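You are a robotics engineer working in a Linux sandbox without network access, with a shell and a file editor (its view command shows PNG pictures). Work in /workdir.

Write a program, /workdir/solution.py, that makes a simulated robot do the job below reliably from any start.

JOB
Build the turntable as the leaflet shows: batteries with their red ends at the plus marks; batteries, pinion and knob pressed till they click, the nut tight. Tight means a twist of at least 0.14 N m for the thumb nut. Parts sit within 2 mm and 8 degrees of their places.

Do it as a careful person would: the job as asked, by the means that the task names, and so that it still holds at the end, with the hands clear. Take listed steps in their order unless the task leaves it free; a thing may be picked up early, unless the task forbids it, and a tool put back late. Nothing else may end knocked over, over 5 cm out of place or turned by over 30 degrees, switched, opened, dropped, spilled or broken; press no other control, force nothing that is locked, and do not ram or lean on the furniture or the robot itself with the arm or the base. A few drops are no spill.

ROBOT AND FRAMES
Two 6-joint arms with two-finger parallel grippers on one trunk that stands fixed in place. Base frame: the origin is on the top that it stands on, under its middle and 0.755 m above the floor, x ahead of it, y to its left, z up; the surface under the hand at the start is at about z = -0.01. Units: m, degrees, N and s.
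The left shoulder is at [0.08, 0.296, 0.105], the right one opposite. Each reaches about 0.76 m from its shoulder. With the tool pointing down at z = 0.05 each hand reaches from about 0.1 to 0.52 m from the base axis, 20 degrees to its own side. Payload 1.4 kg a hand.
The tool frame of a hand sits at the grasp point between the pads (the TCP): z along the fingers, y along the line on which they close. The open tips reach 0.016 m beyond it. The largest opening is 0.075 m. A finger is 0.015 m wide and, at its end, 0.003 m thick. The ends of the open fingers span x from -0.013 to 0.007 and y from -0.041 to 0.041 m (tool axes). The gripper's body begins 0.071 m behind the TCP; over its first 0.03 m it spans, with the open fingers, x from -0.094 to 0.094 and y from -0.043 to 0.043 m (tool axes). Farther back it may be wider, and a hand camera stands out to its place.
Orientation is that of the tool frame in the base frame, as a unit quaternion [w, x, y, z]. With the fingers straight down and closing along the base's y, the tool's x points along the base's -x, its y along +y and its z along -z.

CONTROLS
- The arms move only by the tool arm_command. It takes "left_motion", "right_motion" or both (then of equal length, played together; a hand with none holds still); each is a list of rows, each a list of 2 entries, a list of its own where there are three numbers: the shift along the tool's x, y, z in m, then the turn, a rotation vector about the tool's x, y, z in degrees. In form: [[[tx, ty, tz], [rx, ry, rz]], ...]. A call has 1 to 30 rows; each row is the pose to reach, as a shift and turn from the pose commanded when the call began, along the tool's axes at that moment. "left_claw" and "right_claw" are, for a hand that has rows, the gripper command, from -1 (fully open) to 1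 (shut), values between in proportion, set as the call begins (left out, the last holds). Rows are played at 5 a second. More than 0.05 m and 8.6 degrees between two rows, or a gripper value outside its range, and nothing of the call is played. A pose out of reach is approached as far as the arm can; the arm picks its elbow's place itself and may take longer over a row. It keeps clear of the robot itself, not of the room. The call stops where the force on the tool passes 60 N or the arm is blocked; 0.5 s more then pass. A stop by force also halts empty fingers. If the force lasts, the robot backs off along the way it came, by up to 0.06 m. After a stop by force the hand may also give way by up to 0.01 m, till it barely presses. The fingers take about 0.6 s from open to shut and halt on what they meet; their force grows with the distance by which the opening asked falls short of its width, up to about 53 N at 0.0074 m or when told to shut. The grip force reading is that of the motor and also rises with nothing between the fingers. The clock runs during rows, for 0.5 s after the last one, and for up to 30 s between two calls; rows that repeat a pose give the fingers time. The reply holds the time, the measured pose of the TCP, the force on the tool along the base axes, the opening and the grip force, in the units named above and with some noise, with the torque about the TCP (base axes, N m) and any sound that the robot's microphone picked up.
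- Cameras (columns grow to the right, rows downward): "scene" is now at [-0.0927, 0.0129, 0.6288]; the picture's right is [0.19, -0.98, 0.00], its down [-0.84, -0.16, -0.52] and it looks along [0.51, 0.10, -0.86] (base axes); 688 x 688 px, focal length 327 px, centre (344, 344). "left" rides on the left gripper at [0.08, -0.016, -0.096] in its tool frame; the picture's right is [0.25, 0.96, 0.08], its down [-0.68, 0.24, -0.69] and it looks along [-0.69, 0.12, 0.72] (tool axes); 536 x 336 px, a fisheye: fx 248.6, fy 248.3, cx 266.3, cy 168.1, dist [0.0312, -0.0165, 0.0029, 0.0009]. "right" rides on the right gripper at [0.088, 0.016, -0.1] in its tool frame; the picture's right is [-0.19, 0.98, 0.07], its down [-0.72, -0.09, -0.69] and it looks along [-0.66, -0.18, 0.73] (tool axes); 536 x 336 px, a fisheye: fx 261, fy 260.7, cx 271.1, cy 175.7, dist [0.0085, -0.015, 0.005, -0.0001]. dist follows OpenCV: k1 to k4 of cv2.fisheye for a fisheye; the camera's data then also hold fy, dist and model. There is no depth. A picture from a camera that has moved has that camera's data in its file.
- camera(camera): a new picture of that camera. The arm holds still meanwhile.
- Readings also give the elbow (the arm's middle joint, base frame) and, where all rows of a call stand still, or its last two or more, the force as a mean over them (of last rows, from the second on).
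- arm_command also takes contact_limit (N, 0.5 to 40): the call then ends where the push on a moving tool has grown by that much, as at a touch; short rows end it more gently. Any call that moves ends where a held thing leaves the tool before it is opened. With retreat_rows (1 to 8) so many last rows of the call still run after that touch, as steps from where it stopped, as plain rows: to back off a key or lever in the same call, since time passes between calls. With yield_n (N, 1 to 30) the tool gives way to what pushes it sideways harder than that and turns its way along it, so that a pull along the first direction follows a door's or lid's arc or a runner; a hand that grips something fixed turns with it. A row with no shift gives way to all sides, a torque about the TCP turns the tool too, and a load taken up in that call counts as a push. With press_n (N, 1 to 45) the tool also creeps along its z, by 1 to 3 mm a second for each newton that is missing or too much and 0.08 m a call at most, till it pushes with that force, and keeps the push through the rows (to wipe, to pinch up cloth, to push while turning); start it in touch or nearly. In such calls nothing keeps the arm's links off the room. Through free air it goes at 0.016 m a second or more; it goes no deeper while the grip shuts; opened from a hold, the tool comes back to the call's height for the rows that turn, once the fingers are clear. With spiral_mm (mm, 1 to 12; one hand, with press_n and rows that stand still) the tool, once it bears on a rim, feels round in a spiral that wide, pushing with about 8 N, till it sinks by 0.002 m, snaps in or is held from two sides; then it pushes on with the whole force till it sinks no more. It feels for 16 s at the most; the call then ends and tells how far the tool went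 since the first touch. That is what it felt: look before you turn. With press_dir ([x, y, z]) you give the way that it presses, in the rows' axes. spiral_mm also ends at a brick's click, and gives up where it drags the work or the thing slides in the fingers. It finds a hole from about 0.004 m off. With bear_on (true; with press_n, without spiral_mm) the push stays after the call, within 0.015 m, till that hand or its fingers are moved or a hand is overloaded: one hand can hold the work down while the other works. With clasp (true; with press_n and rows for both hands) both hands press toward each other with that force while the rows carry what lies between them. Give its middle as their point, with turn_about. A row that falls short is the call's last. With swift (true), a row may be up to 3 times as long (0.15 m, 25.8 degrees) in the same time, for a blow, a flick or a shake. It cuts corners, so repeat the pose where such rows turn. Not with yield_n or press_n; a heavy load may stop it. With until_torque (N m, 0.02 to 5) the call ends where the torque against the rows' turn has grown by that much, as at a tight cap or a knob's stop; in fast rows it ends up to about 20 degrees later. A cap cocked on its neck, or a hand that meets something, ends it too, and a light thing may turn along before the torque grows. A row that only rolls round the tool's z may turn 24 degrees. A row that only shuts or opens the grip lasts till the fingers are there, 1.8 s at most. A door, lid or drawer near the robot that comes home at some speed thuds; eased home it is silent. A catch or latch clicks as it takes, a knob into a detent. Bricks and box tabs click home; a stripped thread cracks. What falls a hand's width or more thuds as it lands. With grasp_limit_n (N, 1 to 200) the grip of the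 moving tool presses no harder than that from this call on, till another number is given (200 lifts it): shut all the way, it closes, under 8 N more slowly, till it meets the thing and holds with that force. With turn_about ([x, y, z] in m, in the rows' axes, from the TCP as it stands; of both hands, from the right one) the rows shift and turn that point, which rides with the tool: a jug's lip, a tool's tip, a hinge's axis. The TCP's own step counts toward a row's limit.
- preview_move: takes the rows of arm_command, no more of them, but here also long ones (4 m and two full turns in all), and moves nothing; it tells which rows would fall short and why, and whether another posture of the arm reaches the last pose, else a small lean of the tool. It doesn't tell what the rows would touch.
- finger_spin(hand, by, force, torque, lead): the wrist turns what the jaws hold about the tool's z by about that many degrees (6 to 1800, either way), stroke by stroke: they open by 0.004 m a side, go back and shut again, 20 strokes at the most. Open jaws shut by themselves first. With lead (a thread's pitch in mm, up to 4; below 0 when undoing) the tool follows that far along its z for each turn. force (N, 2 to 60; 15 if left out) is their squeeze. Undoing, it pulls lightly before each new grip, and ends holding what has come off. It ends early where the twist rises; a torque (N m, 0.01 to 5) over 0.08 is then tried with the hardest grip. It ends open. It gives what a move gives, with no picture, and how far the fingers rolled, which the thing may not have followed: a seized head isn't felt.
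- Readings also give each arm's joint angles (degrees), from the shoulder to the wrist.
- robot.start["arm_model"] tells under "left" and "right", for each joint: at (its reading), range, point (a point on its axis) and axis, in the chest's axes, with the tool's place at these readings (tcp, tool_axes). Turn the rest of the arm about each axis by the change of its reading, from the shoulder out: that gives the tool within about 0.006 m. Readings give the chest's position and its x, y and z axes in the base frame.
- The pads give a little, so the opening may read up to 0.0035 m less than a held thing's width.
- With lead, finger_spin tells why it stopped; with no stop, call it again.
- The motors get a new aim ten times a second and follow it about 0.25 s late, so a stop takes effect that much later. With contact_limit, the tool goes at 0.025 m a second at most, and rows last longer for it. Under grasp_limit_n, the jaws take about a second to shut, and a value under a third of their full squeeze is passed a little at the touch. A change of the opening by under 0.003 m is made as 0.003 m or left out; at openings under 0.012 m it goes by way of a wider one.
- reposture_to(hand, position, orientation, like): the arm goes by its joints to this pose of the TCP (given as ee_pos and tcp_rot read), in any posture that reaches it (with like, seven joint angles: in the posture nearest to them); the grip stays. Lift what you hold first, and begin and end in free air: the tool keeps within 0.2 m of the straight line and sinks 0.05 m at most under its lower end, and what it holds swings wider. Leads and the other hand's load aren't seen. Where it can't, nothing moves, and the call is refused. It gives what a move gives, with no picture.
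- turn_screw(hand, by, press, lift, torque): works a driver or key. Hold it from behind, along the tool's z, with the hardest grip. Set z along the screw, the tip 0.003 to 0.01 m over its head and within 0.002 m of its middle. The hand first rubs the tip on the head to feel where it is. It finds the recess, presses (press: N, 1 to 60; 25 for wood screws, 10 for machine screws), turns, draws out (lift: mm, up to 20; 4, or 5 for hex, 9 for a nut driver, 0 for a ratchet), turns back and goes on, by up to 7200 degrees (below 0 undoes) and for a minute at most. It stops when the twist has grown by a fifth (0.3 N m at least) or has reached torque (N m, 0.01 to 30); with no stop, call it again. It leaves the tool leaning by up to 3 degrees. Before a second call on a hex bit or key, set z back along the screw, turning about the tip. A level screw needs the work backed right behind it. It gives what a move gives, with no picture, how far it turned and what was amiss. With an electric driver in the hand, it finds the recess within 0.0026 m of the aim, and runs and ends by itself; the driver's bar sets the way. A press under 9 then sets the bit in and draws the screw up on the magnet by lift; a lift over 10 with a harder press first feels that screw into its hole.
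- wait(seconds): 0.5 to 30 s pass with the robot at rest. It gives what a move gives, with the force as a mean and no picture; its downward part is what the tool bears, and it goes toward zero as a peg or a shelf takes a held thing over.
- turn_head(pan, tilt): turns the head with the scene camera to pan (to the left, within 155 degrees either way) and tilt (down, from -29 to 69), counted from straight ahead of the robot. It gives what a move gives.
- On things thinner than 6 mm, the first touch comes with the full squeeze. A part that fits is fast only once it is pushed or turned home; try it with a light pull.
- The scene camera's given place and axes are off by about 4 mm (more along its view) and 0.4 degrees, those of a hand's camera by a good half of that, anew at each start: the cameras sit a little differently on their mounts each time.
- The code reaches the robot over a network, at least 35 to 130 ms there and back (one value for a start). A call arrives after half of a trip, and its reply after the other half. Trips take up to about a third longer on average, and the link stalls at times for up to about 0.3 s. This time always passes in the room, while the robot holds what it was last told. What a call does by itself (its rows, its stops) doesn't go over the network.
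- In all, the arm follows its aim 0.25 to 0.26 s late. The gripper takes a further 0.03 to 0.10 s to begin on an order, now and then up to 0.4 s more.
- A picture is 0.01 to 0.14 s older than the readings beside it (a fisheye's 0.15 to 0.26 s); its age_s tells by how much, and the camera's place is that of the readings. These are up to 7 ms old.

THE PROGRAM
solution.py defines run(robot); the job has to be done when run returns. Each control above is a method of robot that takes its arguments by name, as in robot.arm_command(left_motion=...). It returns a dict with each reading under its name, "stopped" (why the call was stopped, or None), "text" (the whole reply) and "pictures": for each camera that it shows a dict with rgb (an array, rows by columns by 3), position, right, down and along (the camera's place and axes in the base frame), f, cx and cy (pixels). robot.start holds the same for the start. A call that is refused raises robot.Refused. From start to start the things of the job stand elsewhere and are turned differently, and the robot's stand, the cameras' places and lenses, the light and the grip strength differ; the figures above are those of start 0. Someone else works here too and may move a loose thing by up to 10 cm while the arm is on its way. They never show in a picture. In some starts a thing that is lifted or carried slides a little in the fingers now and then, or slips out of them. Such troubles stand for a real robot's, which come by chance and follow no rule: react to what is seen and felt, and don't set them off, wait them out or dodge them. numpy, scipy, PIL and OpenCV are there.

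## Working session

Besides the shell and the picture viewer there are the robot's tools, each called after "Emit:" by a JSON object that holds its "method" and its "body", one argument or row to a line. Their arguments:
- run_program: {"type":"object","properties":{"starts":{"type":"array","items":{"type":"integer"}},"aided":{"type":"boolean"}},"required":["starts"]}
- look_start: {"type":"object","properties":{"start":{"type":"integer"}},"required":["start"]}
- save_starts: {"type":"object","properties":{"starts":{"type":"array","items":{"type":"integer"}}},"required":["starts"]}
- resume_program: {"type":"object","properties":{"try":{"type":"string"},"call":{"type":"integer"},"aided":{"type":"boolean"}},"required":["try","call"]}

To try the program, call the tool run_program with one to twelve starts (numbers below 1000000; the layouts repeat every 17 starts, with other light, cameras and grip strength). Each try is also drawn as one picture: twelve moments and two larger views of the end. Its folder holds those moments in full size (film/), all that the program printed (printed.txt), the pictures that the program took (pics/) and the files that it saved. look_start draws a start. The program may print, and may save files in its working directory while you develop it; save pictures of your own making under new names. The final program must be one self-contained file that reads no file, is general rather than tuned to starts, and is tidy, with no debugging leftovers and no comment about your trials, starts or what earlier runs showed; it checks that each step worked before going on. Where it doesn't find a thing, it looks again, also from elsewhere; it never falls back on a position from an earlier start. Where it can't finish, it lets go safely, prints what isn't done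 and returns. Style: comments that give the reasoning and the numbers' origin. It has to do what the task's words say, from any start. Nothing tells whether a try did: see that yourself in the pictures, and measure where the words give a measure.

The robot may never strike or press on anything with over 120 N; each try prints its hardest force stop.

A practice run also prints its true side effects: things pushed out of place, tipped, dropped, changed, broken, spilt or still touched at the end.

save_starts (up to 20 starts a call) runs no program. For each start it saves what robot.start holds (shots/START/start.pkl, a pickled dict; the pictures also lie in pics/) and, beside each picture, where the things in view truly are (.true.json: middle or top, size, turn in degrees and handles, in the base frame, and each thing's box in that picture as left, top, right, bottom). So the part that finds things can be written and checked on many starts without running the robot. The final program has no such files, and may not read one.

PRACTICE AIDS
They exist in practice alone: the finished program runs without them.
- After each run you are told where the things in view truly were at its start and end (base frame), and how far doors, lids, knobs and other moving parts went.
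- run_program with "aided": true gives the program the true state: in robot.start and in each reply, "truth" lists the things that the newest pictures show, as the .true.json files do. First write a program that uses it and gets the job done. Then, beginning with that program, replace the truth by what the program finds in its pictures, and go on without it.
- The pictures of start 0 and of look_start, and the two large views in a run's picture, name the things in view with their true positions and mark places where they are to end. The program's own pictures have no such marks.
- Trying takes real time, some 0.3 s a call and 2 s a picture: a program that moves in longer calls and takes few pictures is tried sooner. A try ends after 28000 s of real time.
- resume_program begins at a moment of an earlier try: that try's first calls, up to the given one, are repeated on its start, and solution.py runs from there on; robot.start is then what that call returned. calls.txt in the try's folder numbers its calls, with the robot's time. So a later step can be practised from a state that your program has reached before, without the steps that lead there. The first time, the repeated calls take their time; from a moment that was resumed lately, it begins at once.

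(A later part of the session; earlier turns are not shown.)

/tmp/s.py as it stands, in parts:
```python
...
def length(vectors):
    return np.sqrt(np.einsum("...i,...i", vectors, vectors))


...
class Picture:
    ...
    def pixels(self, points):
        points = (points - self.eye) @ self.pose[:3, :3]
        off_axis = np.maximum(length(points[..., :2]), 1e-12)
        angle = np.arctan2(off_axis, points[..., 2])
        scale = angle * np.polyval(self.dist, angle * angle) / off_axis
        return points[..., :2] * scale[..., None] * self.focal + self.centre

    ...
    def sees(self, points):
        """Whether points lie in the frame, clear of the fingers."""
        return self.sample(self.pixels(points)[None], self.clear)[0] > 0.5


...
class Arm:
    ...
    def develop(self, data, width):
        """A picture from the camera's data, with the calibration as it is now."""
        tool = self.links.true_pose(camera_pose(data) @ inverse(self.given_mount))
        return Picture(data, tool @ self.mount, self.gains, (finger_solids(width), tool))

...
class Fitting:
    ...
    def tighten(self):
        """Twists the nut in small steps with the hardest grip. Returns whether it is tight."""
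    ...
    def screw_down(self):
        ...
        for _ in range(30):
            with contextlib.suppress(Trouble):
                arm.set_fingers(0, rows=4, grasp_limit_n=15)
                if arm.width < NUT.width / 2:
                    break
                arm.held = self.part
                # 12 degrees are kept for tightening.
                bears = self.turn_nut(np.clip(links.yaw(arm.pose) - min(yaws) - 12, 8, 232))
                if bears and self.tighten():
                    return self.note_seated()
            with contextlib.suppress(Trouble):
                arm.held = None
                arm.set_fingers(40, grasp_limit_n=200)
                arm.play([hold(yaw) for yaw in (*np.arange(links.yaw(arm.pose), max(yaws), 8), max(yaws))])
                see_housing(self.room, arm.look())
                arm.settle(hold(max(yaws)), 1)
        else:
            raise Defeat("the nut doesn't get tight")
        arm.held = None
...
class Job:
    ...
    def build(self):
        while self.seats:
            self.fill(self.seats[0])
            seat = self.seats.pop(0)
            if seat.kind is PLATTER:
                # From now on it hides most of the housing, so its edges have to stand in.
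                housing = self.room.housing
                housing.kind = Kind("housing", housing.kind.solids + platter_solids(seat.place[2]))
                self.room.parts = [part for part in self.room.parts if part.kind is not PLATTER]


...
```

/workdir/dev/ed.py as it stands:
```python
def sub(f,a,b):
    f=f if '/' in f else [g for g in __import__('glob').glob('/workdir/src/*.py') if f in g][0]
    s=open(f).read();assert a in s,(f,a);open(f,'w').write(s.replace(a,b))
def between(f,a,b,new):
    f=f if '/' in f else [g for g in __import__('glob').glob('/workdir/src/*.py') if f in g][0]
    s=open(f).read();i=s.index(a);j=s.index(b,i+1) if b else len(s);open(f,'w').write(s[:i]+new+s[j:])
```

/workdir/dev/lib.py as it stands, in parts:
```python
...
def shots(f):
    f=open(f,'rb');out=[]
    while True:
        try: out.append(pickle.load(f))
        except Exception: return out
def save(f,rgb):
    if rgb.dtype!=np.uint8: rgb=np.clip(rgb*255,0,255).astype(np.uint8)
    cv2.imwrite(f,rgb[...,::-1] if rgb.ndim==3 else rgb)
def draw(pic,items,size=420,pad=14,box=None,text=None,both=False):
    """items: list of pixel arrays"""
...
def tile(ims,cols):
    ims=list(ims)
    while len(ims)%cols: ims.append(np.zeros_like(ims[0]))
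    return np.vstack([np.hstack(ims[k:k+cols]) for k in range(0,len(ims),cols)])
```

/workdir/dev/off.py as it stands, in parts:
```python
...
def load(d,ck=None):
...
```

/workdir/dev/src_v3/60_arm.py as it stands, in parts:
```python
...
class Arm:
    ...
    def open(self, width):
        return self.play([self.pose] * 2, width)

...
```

```bash
cd /workdir; python - <<'E'
import sys;sys.path.insert(0,'dev')
from ed import *
sub('95_','''            seat = self.seats.pop(0)
''','''            seat = self.seats.pop(0)
            print(f"The {seat.kind.name} {'has clicked home' if seat.clicks else 'is in its place'}.")
''')
sub('90_','''                if bears and self.tighten():
''','''                if bears and self.tighten():
                    print(f"The nut holds a twist that reads {arm.moment[2]:.2f} N m.")
''')
E
python dev/build.py /tmp/s.py; rm -rf dev/src_v13; cp -r src dev/src_v13; dev/fat "troubles=10"
```

```text
undefined set() unused set()
unused in outline {'eye'}
2392 lines
```

Emit:
{"method": "run_program", "body": {
  "starts": [255,222,242,244,246,248,249,250,234,219,288,258]
}}

```text
start 255: the program ran to its end; ended at 1615 s after 1064 calls; force stops 0; side effects: none; picture: runs/059_start255/film.png
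truly, at the start (base frame, m): motor middle [0.269, 0.044, 0.006], turned 108.0 degrees; blue gear middle [0.03, 0.529, -0.003], turned -86.0 degrees; yellow gear middle [0.256, 0.361, 0.006], turned 21.0 degrees; red gear middle [0.24, 0.456, 0.008], turned -11.0 degrees; ball post middle [0.162, 0.052, 0.013], turned 113.0 degrees; ball post middle [0.177, 0.381, 0.022], turned 61.0 degrees; ball post middle [0.191, 0.437, 0.022], turned 87.0 degrees; ball post middle [0.109, 0.498, -0.002], turned -86.0 degrees; platter middle [0.436, -0.319, 0.01], turned 137.0 degrees; pinion middle [0.247, -0.011, -0.004], turned -47.0 degrees; battery middle [0.458, -0.107, 0.006], turned 42.0 degrees; battery middle [0.237, -0.413, 0.006], turned -1.0 degrees; battery middle [0.33, 0.047, -0.003], turned 174.0 degrees; thumb nut middle [0.204, -0.352, 0.007], turned -64.0 degrees; speed knob middle [0.435, -0.183, 0.007], turned -17.0 degrees; turntable housing middle [0.283, 0.191, 0.042], turned -85.0 degrees
truly, at the end (base frame, m): motor middle [0.312, 0.244, 0.021], turned 113.0 degrees; ball post middle [0.344, 0.258, 0.028], turned 144.0 degrees; ball post middle [0.213, 0.247, 0.028], turned -101.0 degrees; platter middle [0.284, 0.19, 0.062], turned -109.0 degrees; battery middle [0.231, 0.187, 0.017], turned -86.0 degrees; battery middle [0.206, 0.185, 0.016], turned -86.0 degrees; thumb nut middle [0.283, 0.191, 0.081], turned 99.0 degrees; speed knob middle [0.206, 0.096, 0.049], turned -60.0 degrees; turntable leaflet middle [0.379, 0.52, 0.132], turned -85.0 degrees; turntable housing middle [0.283, 0.191, 0.042], turned -86.0 degrees; blue backdrop board middle [0.336, 0.152, 0.0], turned -85.0 degrees; carton leaflet middle [0.265, -0.304, -0.212],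 turned -175.0 degrees
The battery has clicked home.
The battery has clicked home.
The battery has clicked home.
The motor is in its place.
The pinion has clicked home.
The blue gear is in its place.
The yellow gear is in its place.
The red gear is in its place.
The ball post is in its place.
The ball post is in its place.
The ball post is in its place.
Trying again, as the hand has met something.
Trying again, as the hand has met something.
The ball post is in its place.
Trying again, as the platter isn't where it was.
The platter is in its place.
The speed knob has clicked home.
The nut holds a twist that reads 0.49 N m.
The thumb nut is in its place.
built

start 222: the program ran to its end; ended at 1362 s after 949 calls; force stops 0; side effects: none; picture: runs/059_start222/film.png
truly, at the start (base frame, m): motor middle [0.222, -0.169, 0.017], turned -23.0 degrees; blue gear middle [0.302, 0.289, 0.008], turned 42.0 degrees; yellow gear middle [0.295, 0.52, 0.008], turned 59.0 degrees; red gear middle [0.312, 0.416, 0.01], turned 83.0 degrees; ball post middle [0.241, 0.299, 0.024], turned -21.0 degrees; ball post middle [0.234, 0.343, 0.024], turned 42.0 degrees; ball post middle [0.211, 0.423, 0.024], turned -79.0 degrees; ball post middle [0.16, 0.507, 0.015], turned 77.0 degrees; platter middle [0.431, -0.347, 0.012], turned 42.0 degrees; pinion middle [0.35, -0.031, -0.002], turned 134.0 degrees; battery middle [0.303, -0.424, 0.008], turned 150.0 degrees; battery middle [0.207, -0.356, 0.008], turned -78.0 degrees; battery middle [0.377, -0.17, 0.008], turned -55.0 degrees; thumb nut middle [0.284, -0.314, 0.009], turned 37.0 degrees; speed knob middle [0.247, -0.445, 0.009], turned -131.0 degrees; turntable housing middle [0.33, 0.136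, 0.044], turned -90.0 degrees
truly, at the end (base frame, m): platter middle [0.33, 0.136, 0.064], turned 155.0 degrees; battery middle [0.252, 0.137, 0.018], turned -90.0 degrees; thumb nut middle [0.33, 0.136, 0.084], turned -107.0 degrees; speed knob middle [0.246, 0.048, 0.051], turned 46.0 degrees; turntable leaflet middle [0.455, 0.456, 0.134], turned -90.0 degrees; turntable housing middle [0.33, 0.136, 0.044], turned -90.0 degrees; blue backdrop board middle [0.38, 0.093, 0.002], turned -90.0 degrees
The battery has clicked home.
The battery has clicked home.
The battery has clicked home.
The motor is in its place.
The pinion has clicked home.
The blue gear is in its place.
The yellow gear is in its place.
The red gear is in its place.
The ball post is in its place.
The ball post is in its place.
The ball post is in its place.
The ball post is in its place.
The platter is in its place.
The speed knob has clicked home.
The nut holds a twist that reads 0.36 N m.
The thumb nut is in its place.
built

start 242: the program ran to its end; ended at 1490 s after 1042 calls; force stops 0; side effects: none; picture: runs/059_start242/film.png
truly, at the start (base frame, m): motor middle [0.298, 0.048, 0.008], turned -165.0 degrees; blue gear middle [0.224, 0.656, 0.008], turned 106.0 degrees; yellow gear middle [0.284, 0.378, 0.008], turned 151.0 degrees; red gear middle [0.289, 0.438, 0.01], turned -70.0 degrees; ball post middle [0.209, 0.39, 0.024], turned -82.0 degrees; ball post middle [0.186, 0.419, 0.024], turned 13.0 degrees; ball post middle [0.206, 0.443, 0.024], turned 46.0 degrees; ball post middle [0.201, 0.62, 0.024], turned -111.0 degrees; platter middle [0.395, -0.33, 0.012], turned -42.0 degrees; pinion middle [0.139, -0.206, -0.002], turned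 -98.0 degrees; battery middle [0.26, -0.378, 0.009], turned 140.0 degrees; battery middle [0.472, -0.108, 0.009], turned -10.0 degrees; battery middle [0.376, -0.068, 0.0], turned -127.0 degrees; thumb nut middle [0.161, -0.356, 0.005], turned 165.0 degrees; speed knob middle [0.381, -0.01, 0.0], turned 85.0 degrees; turntable leaflet middle [0.425, 0.511, 0.134], turned -90.0 degrees
truly, at the end (base frame, m): ball post middle [0.233, 0.131, 0.03], turned -37.0 degrees; platter middle [0.301, 0.191, 0.064], turned 155.0 degrees; battery middle [0.222, 0.193, 0.019], turned -91.0 degrees; thumb nut middle [0.3, 0.192, 0.084], turned -75.0 degrees; speed knob middle [0.215, 0.104, 0.052], turned 80.0 degrees; turntable leaflet middle [0.425, 0.511, 0.134], turned -90.0 degrees; turntable housing middle [0.3, 0.192, 0.044], turned -91.0 degrees; blue backdrop board middle [0.35, 0.148, 0.002], turned -90.0 degrees
truly, parts that move: top sink unit drawer slides from 0 (shut) to 475 (open) mm: 0 at the start, 0 to 0 on the way, 0 at the end
The battery has clicked home.
The battery has clicked home.
The battery has clicked home.
The motor is in its place.
The pinion has clicked home.
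The blue gear is in its place.
The yellow gear is in its place.
The red gear is in its place.
The ball post is in its place.
The ball post is in its place.
The ball post is in its place.
The ball post is in its place.
The platter is in its place.
The speed knob has clicked home.
The nut holds a twist that reads 0.36 N m.
The thumb nut is in its place.
built

start 244: the program ran to its end; ended at 1156 s after 545 calls; force stops 0; side effects: none; picture: runs/059_start244/film.png
truly, at the start (base frame, m): motor middle [0.216, 0.027, 0.007], turned 94.0 degrees; blue gear middle [0.259, 0.613, 0.007], turned 42.0 degrees; yellow gear middle [0.293, 0.357, 0.007], turned -92.0 degrees; red gear middle [0.279, 0.456, 0.009], turned 46.0 degrees; ball post middle [0.191, 0.237, 0.023], turned 133.0 degrees; ball post middle [0.188, 0.439, 0.023], turned -144.0 degrees; ball post middle [0.189, 0.394, 0.023], turned -131.0 degrees; ball post middle [0.186, 0.559, 0.023], turned 111.0 degrees; platter middle [0.448, -0.3, 0.011], turned 122.0 degrees; pinion middle [0.16, -0.129, -0.003], turned 19.0 degrees; battery middle [0.395, -0.056, -0.002], turned 148.0 degrees; battery middle [0.194, -0.298, 0.006], turned 172.0 degrees; battery middle [0.51, 0.019, 0.007], turned 11.0 degrees; thumb nut middle [0.279, -0.349, 0.007], turned 161.0 degrees; speed knob middle [0.473, -0.023, 0.008], turned 135.0 degrees; blue backdrop board middle [0.363, 0.152, 0.0], turned -89.0 degrees
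truly, at the end (base frame, m): motor middle [0.165, -0.007, 0.003], turned 127.0 degrees; blue gear middle [0.259, 0.613, 0.007], turned 42.0 degrees; yellow gear middle [0.293, 0.357, 0.007], turned -92.0 degrees; red gear middle [0.279, 0.456, 0.009], turned 46.0 degrees; ball post middle [0.191, 0.237, 0.023], turned 133.0 degrees; ball post middle [0.188, 0.439, 0.023], turned -144.0 degrees; ball post middle [0.189, 0.394, 0.023], turned -131.0 degrees; ball post middle [0.186, 0.559, 0.023], turned 111.0 degrees; platter middle [0.448, -0.3, 0.011], turned 122.0 degrees; pinion middle [0.16, -0.129, -0.003], turned 19.0 degrees; battery middle [0.286, 0.193, 0.017], turned -89.0 degrees; battery middle [0.26, 0.192, 0.017], turned -88.0 degrees; battery middle [0.234, 0.191, 0.017], turned -88.0 degrees; thumb nut middle [0.279, -0.349, 0.007], turned 161.0 degrees; speed knob middle [0.473, -0.023, 0.008], turned 135.0 degrees; pair of orange shorts middle [0.088, 0.942, 0.189], its own corners (two of the hem, then the upper outer ends) [[0.046, 0.952, 0.157], [0.052, 0.832, 0.157], [0.161, 0.824, 0.16], [0.184, 0.966, 0.158]], the middle of its top edge [0.111, 0.865, 0.157], 18% lying open
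The battery has clicked home.
The battery has clicked home.
The battery has clicked home.
Trying again, as stopped in row 5 (left hand): the held thing left the tool; the commanded pose is now the measured one.
ended Defeat("a motor isn't to be seen")

start 246: the program ran to its end; ended at 1365 s after 908 calls; force stops 0; side effects: none; picture: runs/059_start246/film.png
truly, at the start (base frame, m): motor middle [0.184, -0.146, 0.015], turned -137.0 degrees; blue gear middle [0.292, 0.321, 0.006], turned -135.0 degrees; yellow gear middle [0.316, 0.534, 0.006], turned 114.0 degrees; red gear middle [0.31, 0.433, 0.008], turned -58.0 degrees; ball post middle [0.238, 0.329, 0.022], turned 26.0 degrees; ball post middle [0.249, 0.431, 0.022], turned 50.0 degrees; ball post middle [0.204, 0.197, 0.022], turned 11.0 degrees; ball post middle [0.23, 0.55, 0.022], turned -145.0 degrees; platter middle [0.407, -0.337, 0.01], turned 22.0 degrees; pinion middle [0.274, -0.059, -0.004], turned 90.0 degrees; battery middle [0.482, -0.112, 0.006], turned -27.0 degrees; battery middle [0.15, -0.264, 0.004], turned 4.0 degrees; battery middle [0.496, -0.05, 0.006], turned -173.0 degrees; thumb nut middle [0.391, -0.089, -0.002], turned -102.0 degrees; speed knob middle [0.385, 0.0, -0.002], turned 96.0 degrees; turntable housing middle [0.316, 0.161, 0.042], turned -94.0 degrees
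truly, at the end (base frame, m): ball post middle [0.255, 0.227, 0.028], turned 179.0 degrees; platter middle [0.316, 0.16, 0.062], turned -120.0 degrees; battery middle [0.238, 0.166, 0.016], turned -94.0 degrees; thumb nut middle [0.316, 0.161, 0.082], turned 128.0 degrees; speed knob middle [0.226, 0.078, 0.049], turned 79.0 degrees; turntable leaflet middle [0.461, 0.471, 0.132], turned -94.0 degrees; turntable housing middle [0.316, 0.161, 0.042], turned -94.0 degrees; blue backdrop board middle [0.363, 0.114, 0.0], turned -94.0 degrees; carton leaflet middle [0.225, -0.326, -0.212], turned 176.0 degrees
The battery has clicked home.
The battery has clicked home.
The battery has clicked home.
The motor is in its place.
The pinion has clicked home.
The blue gear is in its place.
The yellow gear is in its place.
The red gear is in its place.
The ball post is in its place.
The ball post is in its place.
The ball post is in its place.
The ball post is in its place.
The platter is in its place.
The speed knob has clicked home.
The nut holds a twist that reads 0.37 N m.
The thumb nut is in its place.
built

start 248: the simulator could not run this start; take another

start 249: the program ran to its end; ended at 1445 s after 969 calls; force stops 0; side effects: none; picture: runs/059_start249/film.png
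truly, at the start (base frame, m): motor middle [0.18, -0.161, 0.02], turned -18.0 degrees; blue gear middle [0.262, 0.625, 0.011], turned -67.0 degrees; yellow gear middle [0.268, 0.348, 0.011], turned 95.0 degrees; red gear middle [0.265, 0.42, 0.013], turned -42.0 degrees; ball post middle [0.225, 0.36, 0.027], turned -55.0 degrees; ball post middle [0.165, 0.234, 0.018], turned 6.0 degrees; ball post middle [0.204, 0.435, 0.027], turned -119.0 degrees; ball post middle [0.128, 0.497, 0.018], turned -37.0 degrees; platter middle [0.421, -0.343, 0.015], turned 143.0 degrees; pinion middle [0.248, 0.02, 0.001], turned 7.0 degrees; battery middle [0.353, -0.021, 0.002], turned -10.0 degrees; battery middle [0.478, -0.056, 0.011], turned -147.0 degrees; battery middle [0.42, -0.04, 0.011], turned -111.0 degrees; thumb nut middle [0.189, -0.283, 0.012], turned 87.0 degrees; speed knob middle [0.164, -0.339, 0.012], turned -121.0 degrees; turntable housing middle [0.298, 0.167, 0.047], turned -92.0 degrees
truly, at the end (base frame, m): ball post middle [0.361, 0.103, 0.033], turned -106.0 degrees; ball post middle [0.233, 0.231, 0.033], turned -127.0 degrees; platter middle [0.297, 0.166, 0.067], turned 155.0 degrees; battery middle [0.219, 0.169, 0.021], turned -91.0 degrees; thumb nut middle [0.297, 0.167, 0.086], turned -14.0 degrees; speed knob middle [0.21, 0.081, 0.054], turned -98.0 degrees; turntable leaflet middle [0.429, 0.483, 0.137], turned -92.0 degrees; turntable housing middle [0.297, 0.167, 0.047], turned -92.0 degrees; blue backdrop board middle [0.346, 0.122, 0.005], turned -92.0 degrees
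The battery has clicked home.
The battery has clicked home.
Trying again, as the battery isn't where it was.
The battery has clicked home.
The motor is in its place.
The pinion has clicked home.
The blue gear is in its place.
The yellow gear is in its place.
The red gear is in its place.
The ball post is in its place.
The ball post is in its place.
The ball post is in its place.
The ball post is in its place.
The platter is in its place.
The speed knob has clicked home.
The nut holds a twist that reads 0.36 N m.
The thumb nut is in its place.
built

start 250: the program ran to its end; ended at 1638 s after 1069 calls; force stops 0; side effects: none; picture: runs/059_start250/film.png
truly, at the start (base frame, m): motor middle [0.232, 0.018, 0.008], turned -53.0 degrees; blue gear middle [0.25, 0.589, 0.008], turned 155.0 degrees; yellow gear middle [0.21, 0.385, 0.008], turned -78.0 degrees; red gear middle [0.248, 0.45, 0.01], turned -14.0 degrees; ball post middle [0.112, 0.184, 0.0], turned -92.0 degrees; ball post middle [0.229, 0.511, 0.024], turned 20.0 degrees; ball post middle [0.173, 0.447, 0.024], turned 170.0 degrees; ball post middle [0.174, 0.542, 0.024], turned 88.0 degrees; platter middle [0.334, -0.337, 0.012], turned -12.0 degrees; pinion middle [0.153, -0.024, -0.002], turned 144.0 degrees; battery middle [0.438, -0.131, 0.008], turned 113.0 degrees; battery middle [0.297, -0.059, -0.001], turned 17.0 degrees; battery middle [0.4, -0.035, 0.008], turned 85.0 degrees; thumb nut middle [0.119, -0.354, 0.008], turned 0.0 degrees; speed knob middle [0.161, -0.237, 0.009], turned 60.0 degrees; turntable leaflet middle [0.406, 0.506, 0.133], turned -93.0 degrees
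truly, at the end (base frame, m): ball post middle [0.198, 0.134, 0.03], turned -18.0 degrees; platter middle [0.267, 0.192, 0.064], turned 153.0 degrees; battery middle [0.19, 0.196, 0.018], turned -93.0 degrees; thumb nut middle [0.267, 0.192, 0.083], turned -139.0 degrees; speed knob middle [0.179, 0.108, 0.051], turned 172.0 degrees; turntable leaflet middle [0.406, 0.506, 0.133], turned -93.0 degrees; turntable housing middle [0.267, 0.192, 0.044], turned -93.0 degrees; blue backdrop board middle [0.315, 0.146, 0.001], turned -93.0 degrees
The battery has clicked home.
The battery has clicked home.
Trying again, as stopped in row 5 (right hand): the held thing left the tool; the commanded pose is now the measured one.
The battery has clicked home.
The motor is in its place.
The pinion has clicked home.
The blue gear is in its place.
The yellow gear is in its place.
The red gear is in its place.
The ball post is in its place.
The ball post is in its place.
The ball post is in its place.
Trying again, as a pose was out of reach.
The ball post is in its place.
The platter is in its place.
The speed knob has clicked home.
The nut holds a twist that reads 0.47 N m.
The thumb nut is in its place.
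built

start 234: the program ran to its end; ended at 1892 s after 1186 calls; force stops 0; side effects: none; picture: runs/059_start234/film.png
truly, at the start (base frame, m): motor middle [0.344, -0.035, 0.01], turned -77.0 degrees; blue gear middle [0.128, 0.507, 0.001], turned -66.0 degrees; yellow gear middle [0.205, 0.004, 0.001], turned 178.0 degrees; red gear middle [0.345, 0.389, 0.011], turned 173.0 degrees; ball post middle [0.244, 0.319, 0.025], turned -162.0 degrees; ball post middle [0.265, 0.433, 0.025], turned -9.0 degrees; ball post middle [0.226, 0.476, 0.002], turned -93.0 degrees; ball post middle [0.222, 0.509, 0.016], turned 165.0 degrees; platter middle [0.369, -0.355, 0.014], turned 26.0 degrees; pinion middle [0.384, -0.019, 0.0], turned -105.0 degrees; battery middle [0.52, -0.041, 0.01], turned -46.0 degrees; battery middle [0.383, -0.105, 0.001], turned -101.0 degrees; battery middle [0.437, -0.096, 0.009], turned 4.0 degrees; thumb nut middle [0.272, -0.438, 0.01], turned -63.0 degrees; speed knob middle [0.148, -0.315, 0.003], turned 88.0 degrees; turntable housing middle [0.341, 0.149, 0.045], turned -96.0 degrees
truly, at the end (base frame, m): motor middle [0.381, 0.197, 0.025], turned -85.0 degrees; ball post middle [0.416, 0.204, 0.031], turned 145.0 degrees; ball post middle [0.285, 0.219, 0.031], turned -99.0 degrees; ball post middle [0.271, 0.096, 0.031], turned 67.0 degrees; platter middle [0.343, 0.149, 0.066], turned 150.0 degrees; battery middle [0.292, 0.156, 0.02], turned -96.0 degrees; battery middle [0.318, 0.153, 0.02], turned -97.0 degrees; thumb nut middle [0.344, 0.15, 0.085], turned -111.0 degrees; speed knob middle [0.25, 0.071, 0.053], turned -96.0 degrees; turntable leaflet middle [0.499, 0.454, 0.135],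 turned -96.0 degrees; turntable housing middle [0.344, 0.15, 0.045], turned -96.0 degrees; blue backdrop board middle [0.389, 0.101, 0.003], turned -96.0 degrees; carton leaflet middle [0.233, -0.334, -0.209], turned 174.0 degrees
The battery has clicked home.
The battery has clicked home.
Trying again, as the battery isn't between the fingers.
The battery has clicked home.
The motor is in its place.
The pinion has clicked home.
The blue gear is in its place.
The yellow gear is in its place.
The red gear is in its place.
The ball post is in its place.
The ball post is in its place.
The ball post is in its place.
Trying again, as the ball post isn't between the fingers.
Trying again, as the ball post isn't between the fingers.
The ball post is in its place.
The platter is in its place.
The speed knob has clicked home.
The nut holds a twist that reads 0.40 N m.
The thumb nut is in its place.
built

start 219: the program ran to its end; ended at 1279 s after 878 calls; force stops 0; side effects: none; picture: runs/059_start219/film.png
truly, at the start (base frame, m): motor middle [0.298, 0.035, 0.01], turned 68.0 degrees; blue gear middle [0.072, 0.583, 0.001], turned -70.0 degrees; yellow gear middle [0.236, 0.394, 0.01], turned 74.0 degrees; red gear middle [0.243, 0.458, 0.012], turned 129.0 degrees; ball post middle [0.182, 0.376, 0.026], turned 33.0 degrees; ball post middle [0.16, 0.412, 0.026], turned 126.0 degrees; ball post middle [0.149, 0.451, 0.026], turned 88.0 degrees; ball post middle [0.221, 0.578, 0.026], turned 123.0 degrees; platter middle [0.421, -0.283, 0.014], turned 73.0 degrees; pinion middle [0.188, -0.034, 0.0], turned -94.0 degrees; battery middle [0.459, 0.073, 0.01], turned -25.0 degrees; battery middle [0.162, 0.053, 0.001], turned -78.0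 degrees; battery middle [0.378, 0.009, 0.001], turned -6.0 degrees; thumb nut middle [0.22, -0.346, 0.011], turned -86.0 degrees; speed knob middle [0.251, 0.029, 0.002], turned 50.0 degrees; turntable leaflet middle [0.384, 0.547, 0.136], turned -86.0 degrees
truly, at the end (base frame, m): motor middle [0.31, 0.273, 0.025], turned 64.0 degrees; ball post middle [0.343, 0.286, 0.032], turned 9.0 degrees; ball post middle [0.211, 0.278, 0.032], turned 89.0 degrees; platter middle [0.281, 0.22, 0.066], turned -110.0 degrees; thumb nut middle [0.281, 0.22, 0.086], turned 99.0 degrees; speed knob middle [0.203, 0.126, 0.053], turned 55.0 degrees; turntable leaflet middle [0.384, 0.547, 0.136], turned -86.0 degrees; turntable housing middle [0.281, 0.22, 0.046], turned -87.0 degrees; blue backdrop board middle [0.334, 0.18, 0.004], turned -86.0 degrees; carton leaflet middle [0.255, -0.275, -0.208], turned -176.0 degrees
The battery has clicked home.
The battery has clicked home.
The battery has clicked home.
The motor is in its place.
The pinion has clicked home.
The blue gear is in its place.
The yellow gear is in its place.
The red gear is in its place.
The ball post is in its place.
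The ball post is in its place.
The ball post is in its place.
The ball post is in its place.
Trying again, as stopped in row 5 (left hand): the held thing left the tool; the commanded pose is now the measured one.
The platter is in its place.
The speed knob has clicked home.
The nut holds a twist that reads 0.44 N m.
The thumb nut is in its place.
built

start 288: the simulator could not run this start; take another

start 258: the program ran to its end; ended at 1738 s after 1317 calls; force stops 0; side effects: spin pinion is still touched; picture: runs/059_start258/film.png
truly, at the start (base frame, m): motor middle [0.158, -0.159, 0.006], turned 79.0 degrees; blue gear middle [0.303, 0.336, 0.006], turned -69.0 degrees; yellow gear middle [0.29, 0.549, 0.006], turned -67.0 degrees; red gear middle [0.298, 0.402, 0.008], turned 101.0 degrees; ball post middle [0.243, 0.348, 0.022], turned 74.0 degrees; ball post middle [0.22, 0.294, 0.022], turned -37.0 degrees; ball post middle [0.242, 0.428, 0.022], turned 138.0 degrees; ball post middle [0.198, 0.448, 0.022], turned -27.0 degrees; platter middle [0.43, -0.371, 0.01], turned -149.0 degrees; pinion middle [0.196, -0.208, 0.005], turned 2.0 degrees; battery middle [0.188, -0.03, -0.003], turned 109.0 degrees; battery middle [0.378, -0.096, -0.003], turned 170.0 degrees; battery middle [0.372, -0.033, -0.003], turned -7.0 degrees; thumb nut middle [0.241, -0.414, 0.007], turned -168.0 degrees; speed knob middle [0.426, -0.205, 0.007], turned -69.0 degrees; turntable housing middle [0.313, 0.152, 0.042], turned -91.0 degrees
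truly, at the end (base frame, m): motor middle [0.346, 0.203, 0.021], turned 53.0 degrees; blue gear middle [0.303, 0.336, 0.006], turned -69.0 degrees; yellow gear middle [0.29, 0.549, 0.006], turned -67.0 degrees; red gear middle [0.298, 0.402, 0.008], turned 101.0 degrees; ball post middle [0.243, 0.348, 0.022], turned 74.0 degrees; ball post middle [0.22, 0.294, 0.022], turned -37.0 degrees; ball post middle [0.242, 0.428, 0.022], turned 138.0 degrees; ball post middle [0.198, 0.448, 0.022], turned -27.0 degrees; platter middle [0.43, -0.371, 0.01], turned -149.0 degrees; pinion middle [0.343, 0.202, 0.044], turned -121.0 degrees; battery middle [0.261, 0.153, 0.017], turned -91.0 degrees; battery middle [0.235, 0.154, 0.016], turned -90.0 degrees; battery middle [0.287, 0.153, 0.017], turned -91.0 degrees; thumb nut middle [0.241, -0.414, 0.007], turned -168.0 degrees; speed knob middle [0.426, -0.205, 0.007], turned -69.0 degrees; turntable housing middle [0.313, 0.153, 0.042], turned -91.0 degrees
The battery has clicked home.
The battery has clicked home.
The battery has clicked home.
The motor is in its place.
Trying again, as stopped in row 3 (left hand): the arm was blocked (hand on something outside); the commanded pose is now the measured one.
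Trying again, as the pinion doesn't find its seat.
Trying again, as the pinion doesn't find its seat.
Trying again, as the pinion doesn't find its seat.
Trying again, as the pinion doesn't find its seat.
Trying again, as the pinion doesn't find its seat.
Trying again, as the pinion doesn't find its seat.
Trying again, as the pinion doesn't find its seat.
Trying again, as the pinion doesn't find its seat.
Trying again, as the pinion doesn't find its seat.
Trying again, as the pinion doesn't find its seat.
ended Halt('troubles')
```

```bash
cd /workdir; grep -n "^FIND motor\|^TROUBLE\|^CHECK" runs/059_start244/log.txt | sed 's/  */ /g' | cut -c1-130; W=150 dev/tr 059_start244 1 3 8; python - <<'E'
import sys;sys.path.insert(0,'/workdir/dev')
from off import *
d='/workdir/runs/059_start244'
f=sorted(glob.glob(d+'/ck*.pkl'),key=lambda f:int(f.split('ck')[-1][:-4]))[-1];n0=int(f.split('ck')[-1][:-4])
job=pickle.load(open(f,'rb'));room=job.room;A={a.side:a for a in job.arms}
c=np.array([.165,-.007,.003]);ims=[]
for s in shots(d+'/shots.pk'):
    if s['n']>n0+10:
        p=A[s['cam']].develop(s,75)
        if p.sees(c[None]).all() and length(p.eye-c)<.3: ims.append(draw(p,[p.pixels(c[None])],pad=35,size=215,text=f"{s['n']} {length(p.eye-c):.2f}"))
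save('/tmp/a.png',tile(ims[:12],6))
E
```

```text
311:FIND motor 0 0.73 [215.58 25.58 7.82] [ 0.01 -0.01 1. ]
314:CHECKPOINT battery 134 t 230.4 cpu 111 15:57:31
361:CHECKPOINT battery 160 t 289.3 cpu 115 15:58:33
429:CHECKPOINT battery 200 t 340.0 cpu 119 16:00:17
485:CHECKPOINT battery 232 t 392.7 cpu 137 16:01:37
550:CHECKPOINT battery 269 t 438.8 cpu 140 16:02:57
591:CHECKPOINT battery 294 t 471.3 cpu 146 16:03:38
654:CHECKPOINT motor 330 t 508.4 cpu 148 16:05:02
679:TROUBLE stopped in row 5 (left hand): the held thing left the tool; the commanded pose is now the measured one
723:FIND motor 0 0.5 [199.07 355.95 46.79] [-0.99 0.12 0.05]
758:FIND motor 1 0.48 [164.94 -9.64 1.89] [-0.76 -0.64 -0.11]
793:FIND motor 2 0.4 [ -2.04 256.58 -3.3 ] [-0.09 0.99 -0.06]
898:FIND motor 3 0.35 [337.72 245.77 23.52] [-0.07 0.06 1. ]
932:FIND motor 4 0.36 [345.59 242.98 23.02] [0.03 0.04 1. ]
967:FIND motor 5 0.33 [217.29 351.7 7.26] [-0.39 0.03 0.92]
1084:FIND motor 6 0.32 [223.66 348.41 8.71] [ 0.96 0.29 -0.04]
1121:FIND motor 7 0.32 [345.93 242.02 23.83] [0.03 0.03 1. ]
1158:FIND motor 8 0.32 [345.93 242.02 23.83] [0.03 0.03 1. ]
load motor [-0.06 0.25 28.31] [0.01 -0. -1. ] [0.04 0.25 0.13 0.02 -0.17 -0. ] 0.94 77
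release 0.4 [-15.94 14.37 109.48 56.38 -0.38 -36.42]
 #343 t522.3 l 14 [116.7 235.8 -65.1] -> [256.5 62.7 110.1] F [0.6, -1.0, 0.9] w 0.0 43.5 stopped in row 5 (left hand): the held thing left the tool; 
TROUBLE stopped in row 5 (left hand): the held thing left the tool; the commanded pose is now the measured one
 #344 t523.7 l 4 [-2.4 0.4 -39.9] -> [256.4 63. 149.7] F [-1.1, 1.8, 0.2] w 0.0 43.7 
 #345 t524.8 l 3 [0. 0. 0.] {'claw': 1.0} -> [256.5 63. 149.7] F [0.0, 1.8, -1.2] w 0.0 43.9 
 #346 t526.1 l 3 [11. -1.1 25.4] {'claw': -1.0} -> [249.6 69.4 123.3] F [1.2, -1.7, 1.8] w 74.9 0.0 
 #348 t527.6 l 4 [-53.8 61.5 2.8] {'claw': -1.0} -> [332.1 71.3 125.5] F [-1.5, 0.3, -1.0] w 74.9 0.0 
 #350 t529.4 l 5 [112.5 14.6 -6.2] {'claw': -1.0} -> [251.6 151.8 124. ] F [0.3, -0.7, 1.0] w 74.9 0.1 
 #352 t531.1 l 5 [20.1 -114.6 -1.4] {'claw': -1.0} -> [171.2 71.7 122.6] F [-1.4, 0.6, 0.3] w 74.9 0.0 
 #354 t534.7 l 14 [297.5 213.9 -41.6] -> [210.7 437.9 147.8] F [0.4, 0.1, 0.1] w 74.9 0.1 
 #355 t538.0 r 13 [71.9 314.4 25.7] {'claw': -1.0} -> [249.9 -4.9 126. ] F [-2.4, -1.9, -1.4] w 74.5 0.2 
```

View /tmp/a.png

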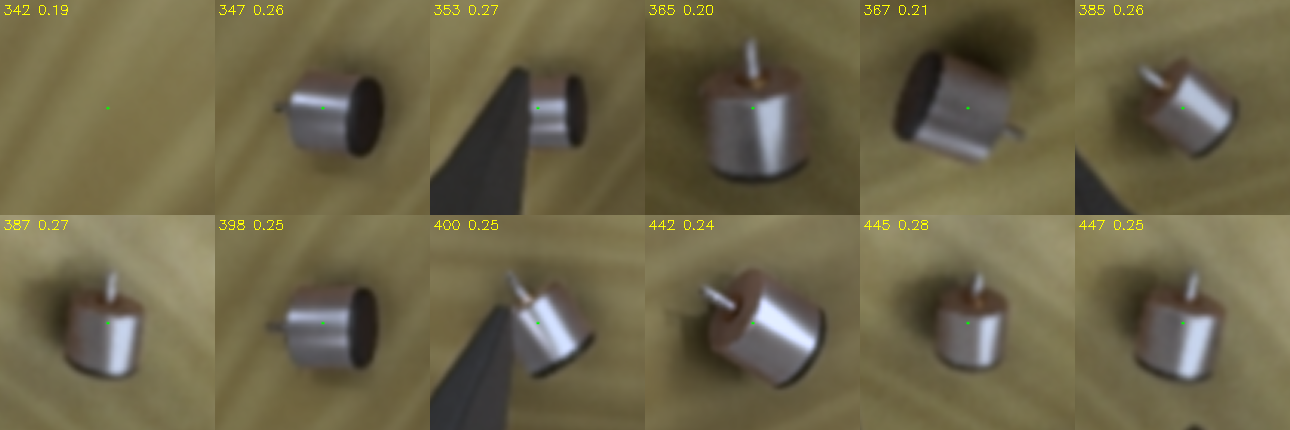

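```bash
cd /workdir; python dev/sm.py 059 | awk '/start258/{f=1} f' | cut -c1-170 | sed -n '6,14p'; f=runs/059_start258/log.txt; awk '/^  #[0-9]+ /{n=$1} /^(PECK|LOWER|SEAT|PRESS|TROUBLE|CHECK)/{print n, $0}' $f | awk '/SEAT motor/{f=1} f' | sed 's/  */ /g;s/\[ /[/g' | cut -c1-110 | head -48
```

```text
battery #259 m.91 m.95 g rel3.8 <snap F2.9> P1 low1.0 load0.61 hous0.75
motor #298 m.8 m.63 g rel1.3 P1 low-0.2 SEAT0.0/0.84 load0.69 hous0.70
pinion #336 m.74 NOTE refit 0.59 0.7 m.54 g g g rel0.7 P1 low3.6 TROUBLE stopped in row 3 (left hand): the arm was blocked (hand on something outside); the rel0.4 down-1.
pinion #404 NOTE refit 0.61 0.66 m.51 NOTE refit 0.51 0.64 m.44 g rel0.3 P20 TROUBLE the pinion doesn't find its seat rel0.0 down2.3 NOTE refit 0.59 0.63 m.5 load0.34 hou
pinion #498 NOTE refit 0.61 0.63 m.5 NOTE refit 0.67 0.71 m.56 g rel0.3 P20 TROUBLE the pinion doesn't find its seat rel0.0 down2.3 NOTE refit 0.71 0.73 m.59 load0.42 hou
pinion #592 NOTE refit 0.64 0.64 m.55 NOTE refit 0.43 0.85 m.73 g rel0.3 P20 TROUBLE the pinion doesn't find its seat rel0.0 down2.9 NOTE refit 0.61 0.69 m.55 load0.32 ho
pinion #685 NOTE refit 0.59 0.66 m.51 NOTE refit 0.53 0.69 m.45 g rel0.3 P20 TROUBLE the pinion doesn't find its seat rel0.0 down2.8 NOTE refit 0.6 0.65 m.5 load0.38 hous
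pinion #779 NOTE refit 0.65 0.72 m.53 NOTE refit 0.61 0.8 m.51 g rel0.3 P20 TROUBLE the pinion doesn't find its seat rel0.0 down2.0 NOTE refit 0.73 0.76 m.62 load0.44 hou
pinion #870 NOTE refit 0.68 0.68 m.54 NOTE refit 0.66 0.7 m.56 g rel0.3 P20 TROUBLE the pinion doesn't find its seat rel0.0 down2.1 NOTE refit 0.61 0.63 m.49 load0.41 hou
#336 SEAT motor [-0.06 0.06 0.03] [-0.21 0.1 0. ] 0.84 55
#336 CHECKPOINT pinion 336 t 519.5 cpu 128 16:06:21
#368 PECK hover [3.68 0.34 7.21]
#372 PECK [0. 0.] [-0.59 0.58 -4.4 ] 1.9 [-2.1 1.1 1.7]
#376 LOWER [-0.64 0.56 3.57] 4.5 [1.5 -0.1 3.8]
#388 TROUBLE stopped in row 3 (left hand): the arm was blocked (hand on something outside); the commanded pose
#404 CHECKPOINT pinion 404 t 597.0 cpu 133 16:08:54
#423 PECK hover [0.91 1.74 5.27]
#426 PECK [0. 0.] [0.01 0.06 -0.93] 2.3 [0.7 -0.6 2.8]
#429 PECK [0.25 0. ] [0.44 0.45 -0.07] 2.3 [1.6 -1.2 4.7]
#432 PECK [0. -0.25] [0.04 -0.18 0.01] 2.4 [1.2 0.6 4.6]
#435 PECK [0. -0.5] [-0.26 -0.04 -0.08] 2.4 [0.7 0.6 4.5]
#438 PECK [0.5 -0.5] [0.76 -0.23 -0.11] 2.4 [0.7 0. 3.9]
#441 PECK [-0.25 -0.75] [-0.47 -0.18 -0.11] 2.4 [2. 0.6 5.5]
#444 PECK [0. -1.] [0.58 -0.62 -0.04] 2.3 [1.5 0.8 5.4]
#447 PECK [0. 1.] [0.35 0.77 -0.22] 2.3 [1.8 -1. 5.3]
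#450 PECK [-0.5 -1. ] [-0.35 -1. 0.09] 2.6 [0.2 -0.2 5.1]
#453 PECK [-0.75 1. ] [-0.8 0.46 -0.05] 2.4 [1. -0.1 5. ]
#456 PECK [1.25 0.5 ] [1.59 0.52 -0.16] 2.4 [1.3 -0.3 5.2]
#459 PECK [-0.25 1.25] [-0.35 1.39 -0.17] 2.5 [1.6 0.3 5.8]
#462 PECK [-1.25 -0.75] [-0.57 0.07 0.14] 2.4 [2.2 0.2 5.3]
#465 PECK [0.75 -1.25] [0.68 -1.47 0.03] 2.3 [1. -0.4 4.4]
#468 PECK [-1.25 -0.75] [-1.92 -0.58 -0.23] 2.4 [2.7 -1.8 5.7]
#471 PECK [-0.75 -1.25] [-0.07 -1.35 0.22] 2.4 [1.4 -0.2 5.7]
#474 PECK [0.75 1.25] [1.18 0.88 -0.21] 2.5 [1.6 -0.8 4.9]
#477 PECK [-1. -1.] [-0.86 -0.71 0.09] 2.4 [1.3 -0.4 4.4]
#480 PECK [1.5 -0.5] [1.42 -1.15 0.01] 2.4 [2.5 -0.8 6.4]
#483 PECK [-1.5 0.75] [-1.44 1.08 -0.2 ] 2.4 [1.1 -0.9 5.8]
#483 TROUBLE the pinion doesn't find its seat
#498 CHECKPOINT pinion 498 t 713.5 cpu 141 16:13:20
#516 PECK hover [1.72 1.81 2.97]
#519 PECK [0. 0.] [-1.55 0.53 -0.9 ] 2.3 [0.4 -0.2 3.8]
#522 PECK [0. 0.] [-0.59 -0.34 0.03] 2.4 [-0.2 0. 3.1]
#525 PECK [0.25 0. ] [0.49 -0.12 -0.04] 2.4 [1.9 -0.9 4.9]
#528 PECK [0. 0.25] [-0.14 0.37 0.02] 2.4 [1.1 0.1 4.6]
#531 PECK [0.25 -0.25] [0.69 -0.03 -0.08] 2.4 [1.6 -0.2 5.5]
#534 PECK [-0.25 0.25] [-0.31 0.35 0.12] 2.4 [-0.7 0.9 3.4]
#537 PECK [0. -0.75] [0.11 -0.61 0. ] 2.3 [1.5 -0.1 4.3]
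#540 PECK [0.25 1. ] [0.61 0.81 -0.2 ] 2.3 [1.4 -0.7 5.3]
#543 PECK [-1. 0.] [-1.16 0.16 0.17] 2.3 [2.2 -0.1 5.7]
#546 PECK [0. -1.] [-0.31 -0.59 -0. ] 2.4 [0.6 0.4 3.7]
#549 PECK [1. -0.75] [1.51 -1.02 0.05] 2.5 [2.7 -0.1 5.9]
#552 PECK [-0.5 1.25] [-0.9 0.7 -0.02] 2.4 [2.7 -0.3 5. ]
#555 PECK [1.25 0.5 ] [1.91 0.24 -0.16] 2.4 [1.7 -0.5 4.6]
#558 PECK [0.25 -1.25] [0.38 -0.74 0.2 ] 2.4 [1.9 -1.2 5.4]
#561 PECK [0. 1.25] [0.19 1.11 -0.32] 2.3 [2.3 -1.6 5.9]
#564 PECK [-0.75 -1.25] [-0.31 -1.2 0.37] 2.3 [3.2 -0.4 6.9]
#567 PECK [-1.25 -1. ] [-1.47 -0.82 -0.03] 2.4 [2.2 0.1 6.1]
```

```bash
cd /workdir; dev/lg 059_start258 364 388 140 | grep -v "^housing\|^slid"; python - <<'E'
import sys;sys.path.insert(0,'/workdir/dev')
from off import *
d='/workdir/runs/059_start258'
ims=[]
fs=sorted(glob.glob(d+'/o*load_pinion.jpg'))
for n in (360,368,376,417,423,432,450,471):
    f=min(fs,key=lambda f:abs(int(f.split('/o')[-1][:4])-n));im=cv2.imread(f);c=cv2.resize(im[130:430,130:430],(325,325));c[:18,:60]=im[:18,:60];ims.append(c)
cv2.imwrite('/tmp/a.png',tile(ims,4))
E
```

```text
 #364 t551.5 l 4 [-4.8 -1. 40.2] -> [345. 207.1 81.4] F [-0.3, -0.2, 1.5] w 11.8 54.5 
 #365 t552.5 l 2 [-4. -1.3 3.4] -> [345.6 206. 75. ] F [-1.4, 0.4, -1.0] w 11.8 54.0 
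 #366 t553.5 l 2 [-1.4 -0.6 -2.6] -> [347.4 204.5 75.4] F [-0.2, -0.5, -1.1] w 11.8 54.2 
 #367 t556.1 l 10 [-2.4 -0.4 11. ] -> [349.8 203.3 67.4] F [0.3, 0.4, 0.3] w 11.8 53.9 
load pinion [-3.52 -0.07 22.64] [0.21 0. -0.98] [0.79 -0.07 0.03 -0.01 -0.06 -0. ] 0.65 34
PECK hover [3.68 0.34 7.21]
 #369 t558.9 l 10 [0.8 -2.3 9.6] -> [345.6 203.4 58.4] F [1.6, -0.4, -0.3] w 11.8 53.7 
 #370 t559.9 l 2 [-0.6 -0. 2.4] -> [345.5 203.4 56.3] F [0.4, -0.9, 1.3] w 11.8 54.1 
 #371 t560.9 l 2 [-0.6 -0. 2.4] -> [345.8 204. 55.7] F [-2.1, 1.1, 1.7] w 11.8 54.3 
load pinion [-3.52 -0.16 22.67] [0.21 0. -0.98] [0.78 -0.16 -0. -0.02 -0.07 -0. ] 0.59 34
PECK [0. 0.] [-0.59 0.58 -4.4 ] 1.9 [-2.1 1.1 1.7]
 #373 t562.2 l 2 [0.4 0. -1.9] -> [345.6 203.7 55.9] F [-1.0, 0.2, 2.0] w 11.8 53.7 
 #374 t563.2 l 2 [-1. -0.2 2.4] -> [345.7 203.6 55.7] F [0.8, 0.2, 3.3] w 11.8 54.0 
 #375 t564.2 l 2 [-0.9 -0.2 2.4] -> [346. 203.1 55.4] F [1.5, -0.1, 3.8] w 11.8 54.1 
load pinion [-3.49 -0.22 22.68] [0.21 0. -0.98] [0.75 -0.22 -0. -0.02 -0.07 -0. ] 0.65 34
LOWER [-0.64 0.56 3.57] 4.5 [1.5 -0.1 3.8]
 #377 t565.5 l 2 [1. 0. -4.4] -> [345.7 203.1 55.7] F [0.7, -0.3, 2.0] w 11.8 53.7 
 #378 t566.6 l 3 [-9.1 -0.2 9. ] -> [347.2 202.6 54.7] F [-0.4, 0.3, 6.1] w 11.8 54.3 
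 #379 t567.8 l 3 [-8. -0.4 10.3] -> [347.3 202.2 54.2] F [0.1, 0.2, 11.7] w 11.8 54.3 
 #380 t569.0 l 3 [-8.2 -0. 9.8] -> [347.2 202. 53.6] F [1.2, -0.9, 17.6] w 11.8 54.0 
 #381 t570.2 l 3 [-7.9 -0.1 10. ] -> [347.2 201.5 52.9] F [-0.8, 0.5, 19.7] w 11.8 53.7 
 #382 t571.4 l 3 [-7.4 0.1 10.2] -> [346.7 202. 48.4] F [-0.6, 0.9, 23.0] w 11.8 53.8 
 #383 t572.6 l 3 [-7.4 -0.3 14. ] -> [345.7 202.8 44.2] F [-0.9, 1.6, 28.1] w 11.8 53.7 
 #384 t573.8 l 3 [-6.9 -0.3 13.8] -> [344.7 202.5 38.8] F [0.5, 0.9, 33.1] w 11.8 54.1 
 #385 t575.2 l 4 [-5.9 0.2 14.9] -> [343.8 203.5 36.6] F [0.0, 0.3, 39.3] w 11.8 53.4 
 #386 t576.4 l 3 [-5.9 -0.5 11.8] -> [343.6 202.5 35.7] F [-0.3, 0.7, 45.2] w 11.8 54.2 
 #387 t577.5 l 3 [-4.7 0.3 10.5] -> [343.9 202.2 35.4] F [0.9, 0.1, 51.8] w 11.8 53.8 
 #388 t578.9 l 3 [-4.4 -0.1 9.8] -> [331.7 210.6 48.7] F [-0.8, -0.6, 0.7] w 11.8 54.0 stopped in row 3 (left hand): the arm was blocked (ha
TROUBLE stopped in row 3 (left hand): the arm was blocked (hand on something outside); the commanded pose is now the measured one
```

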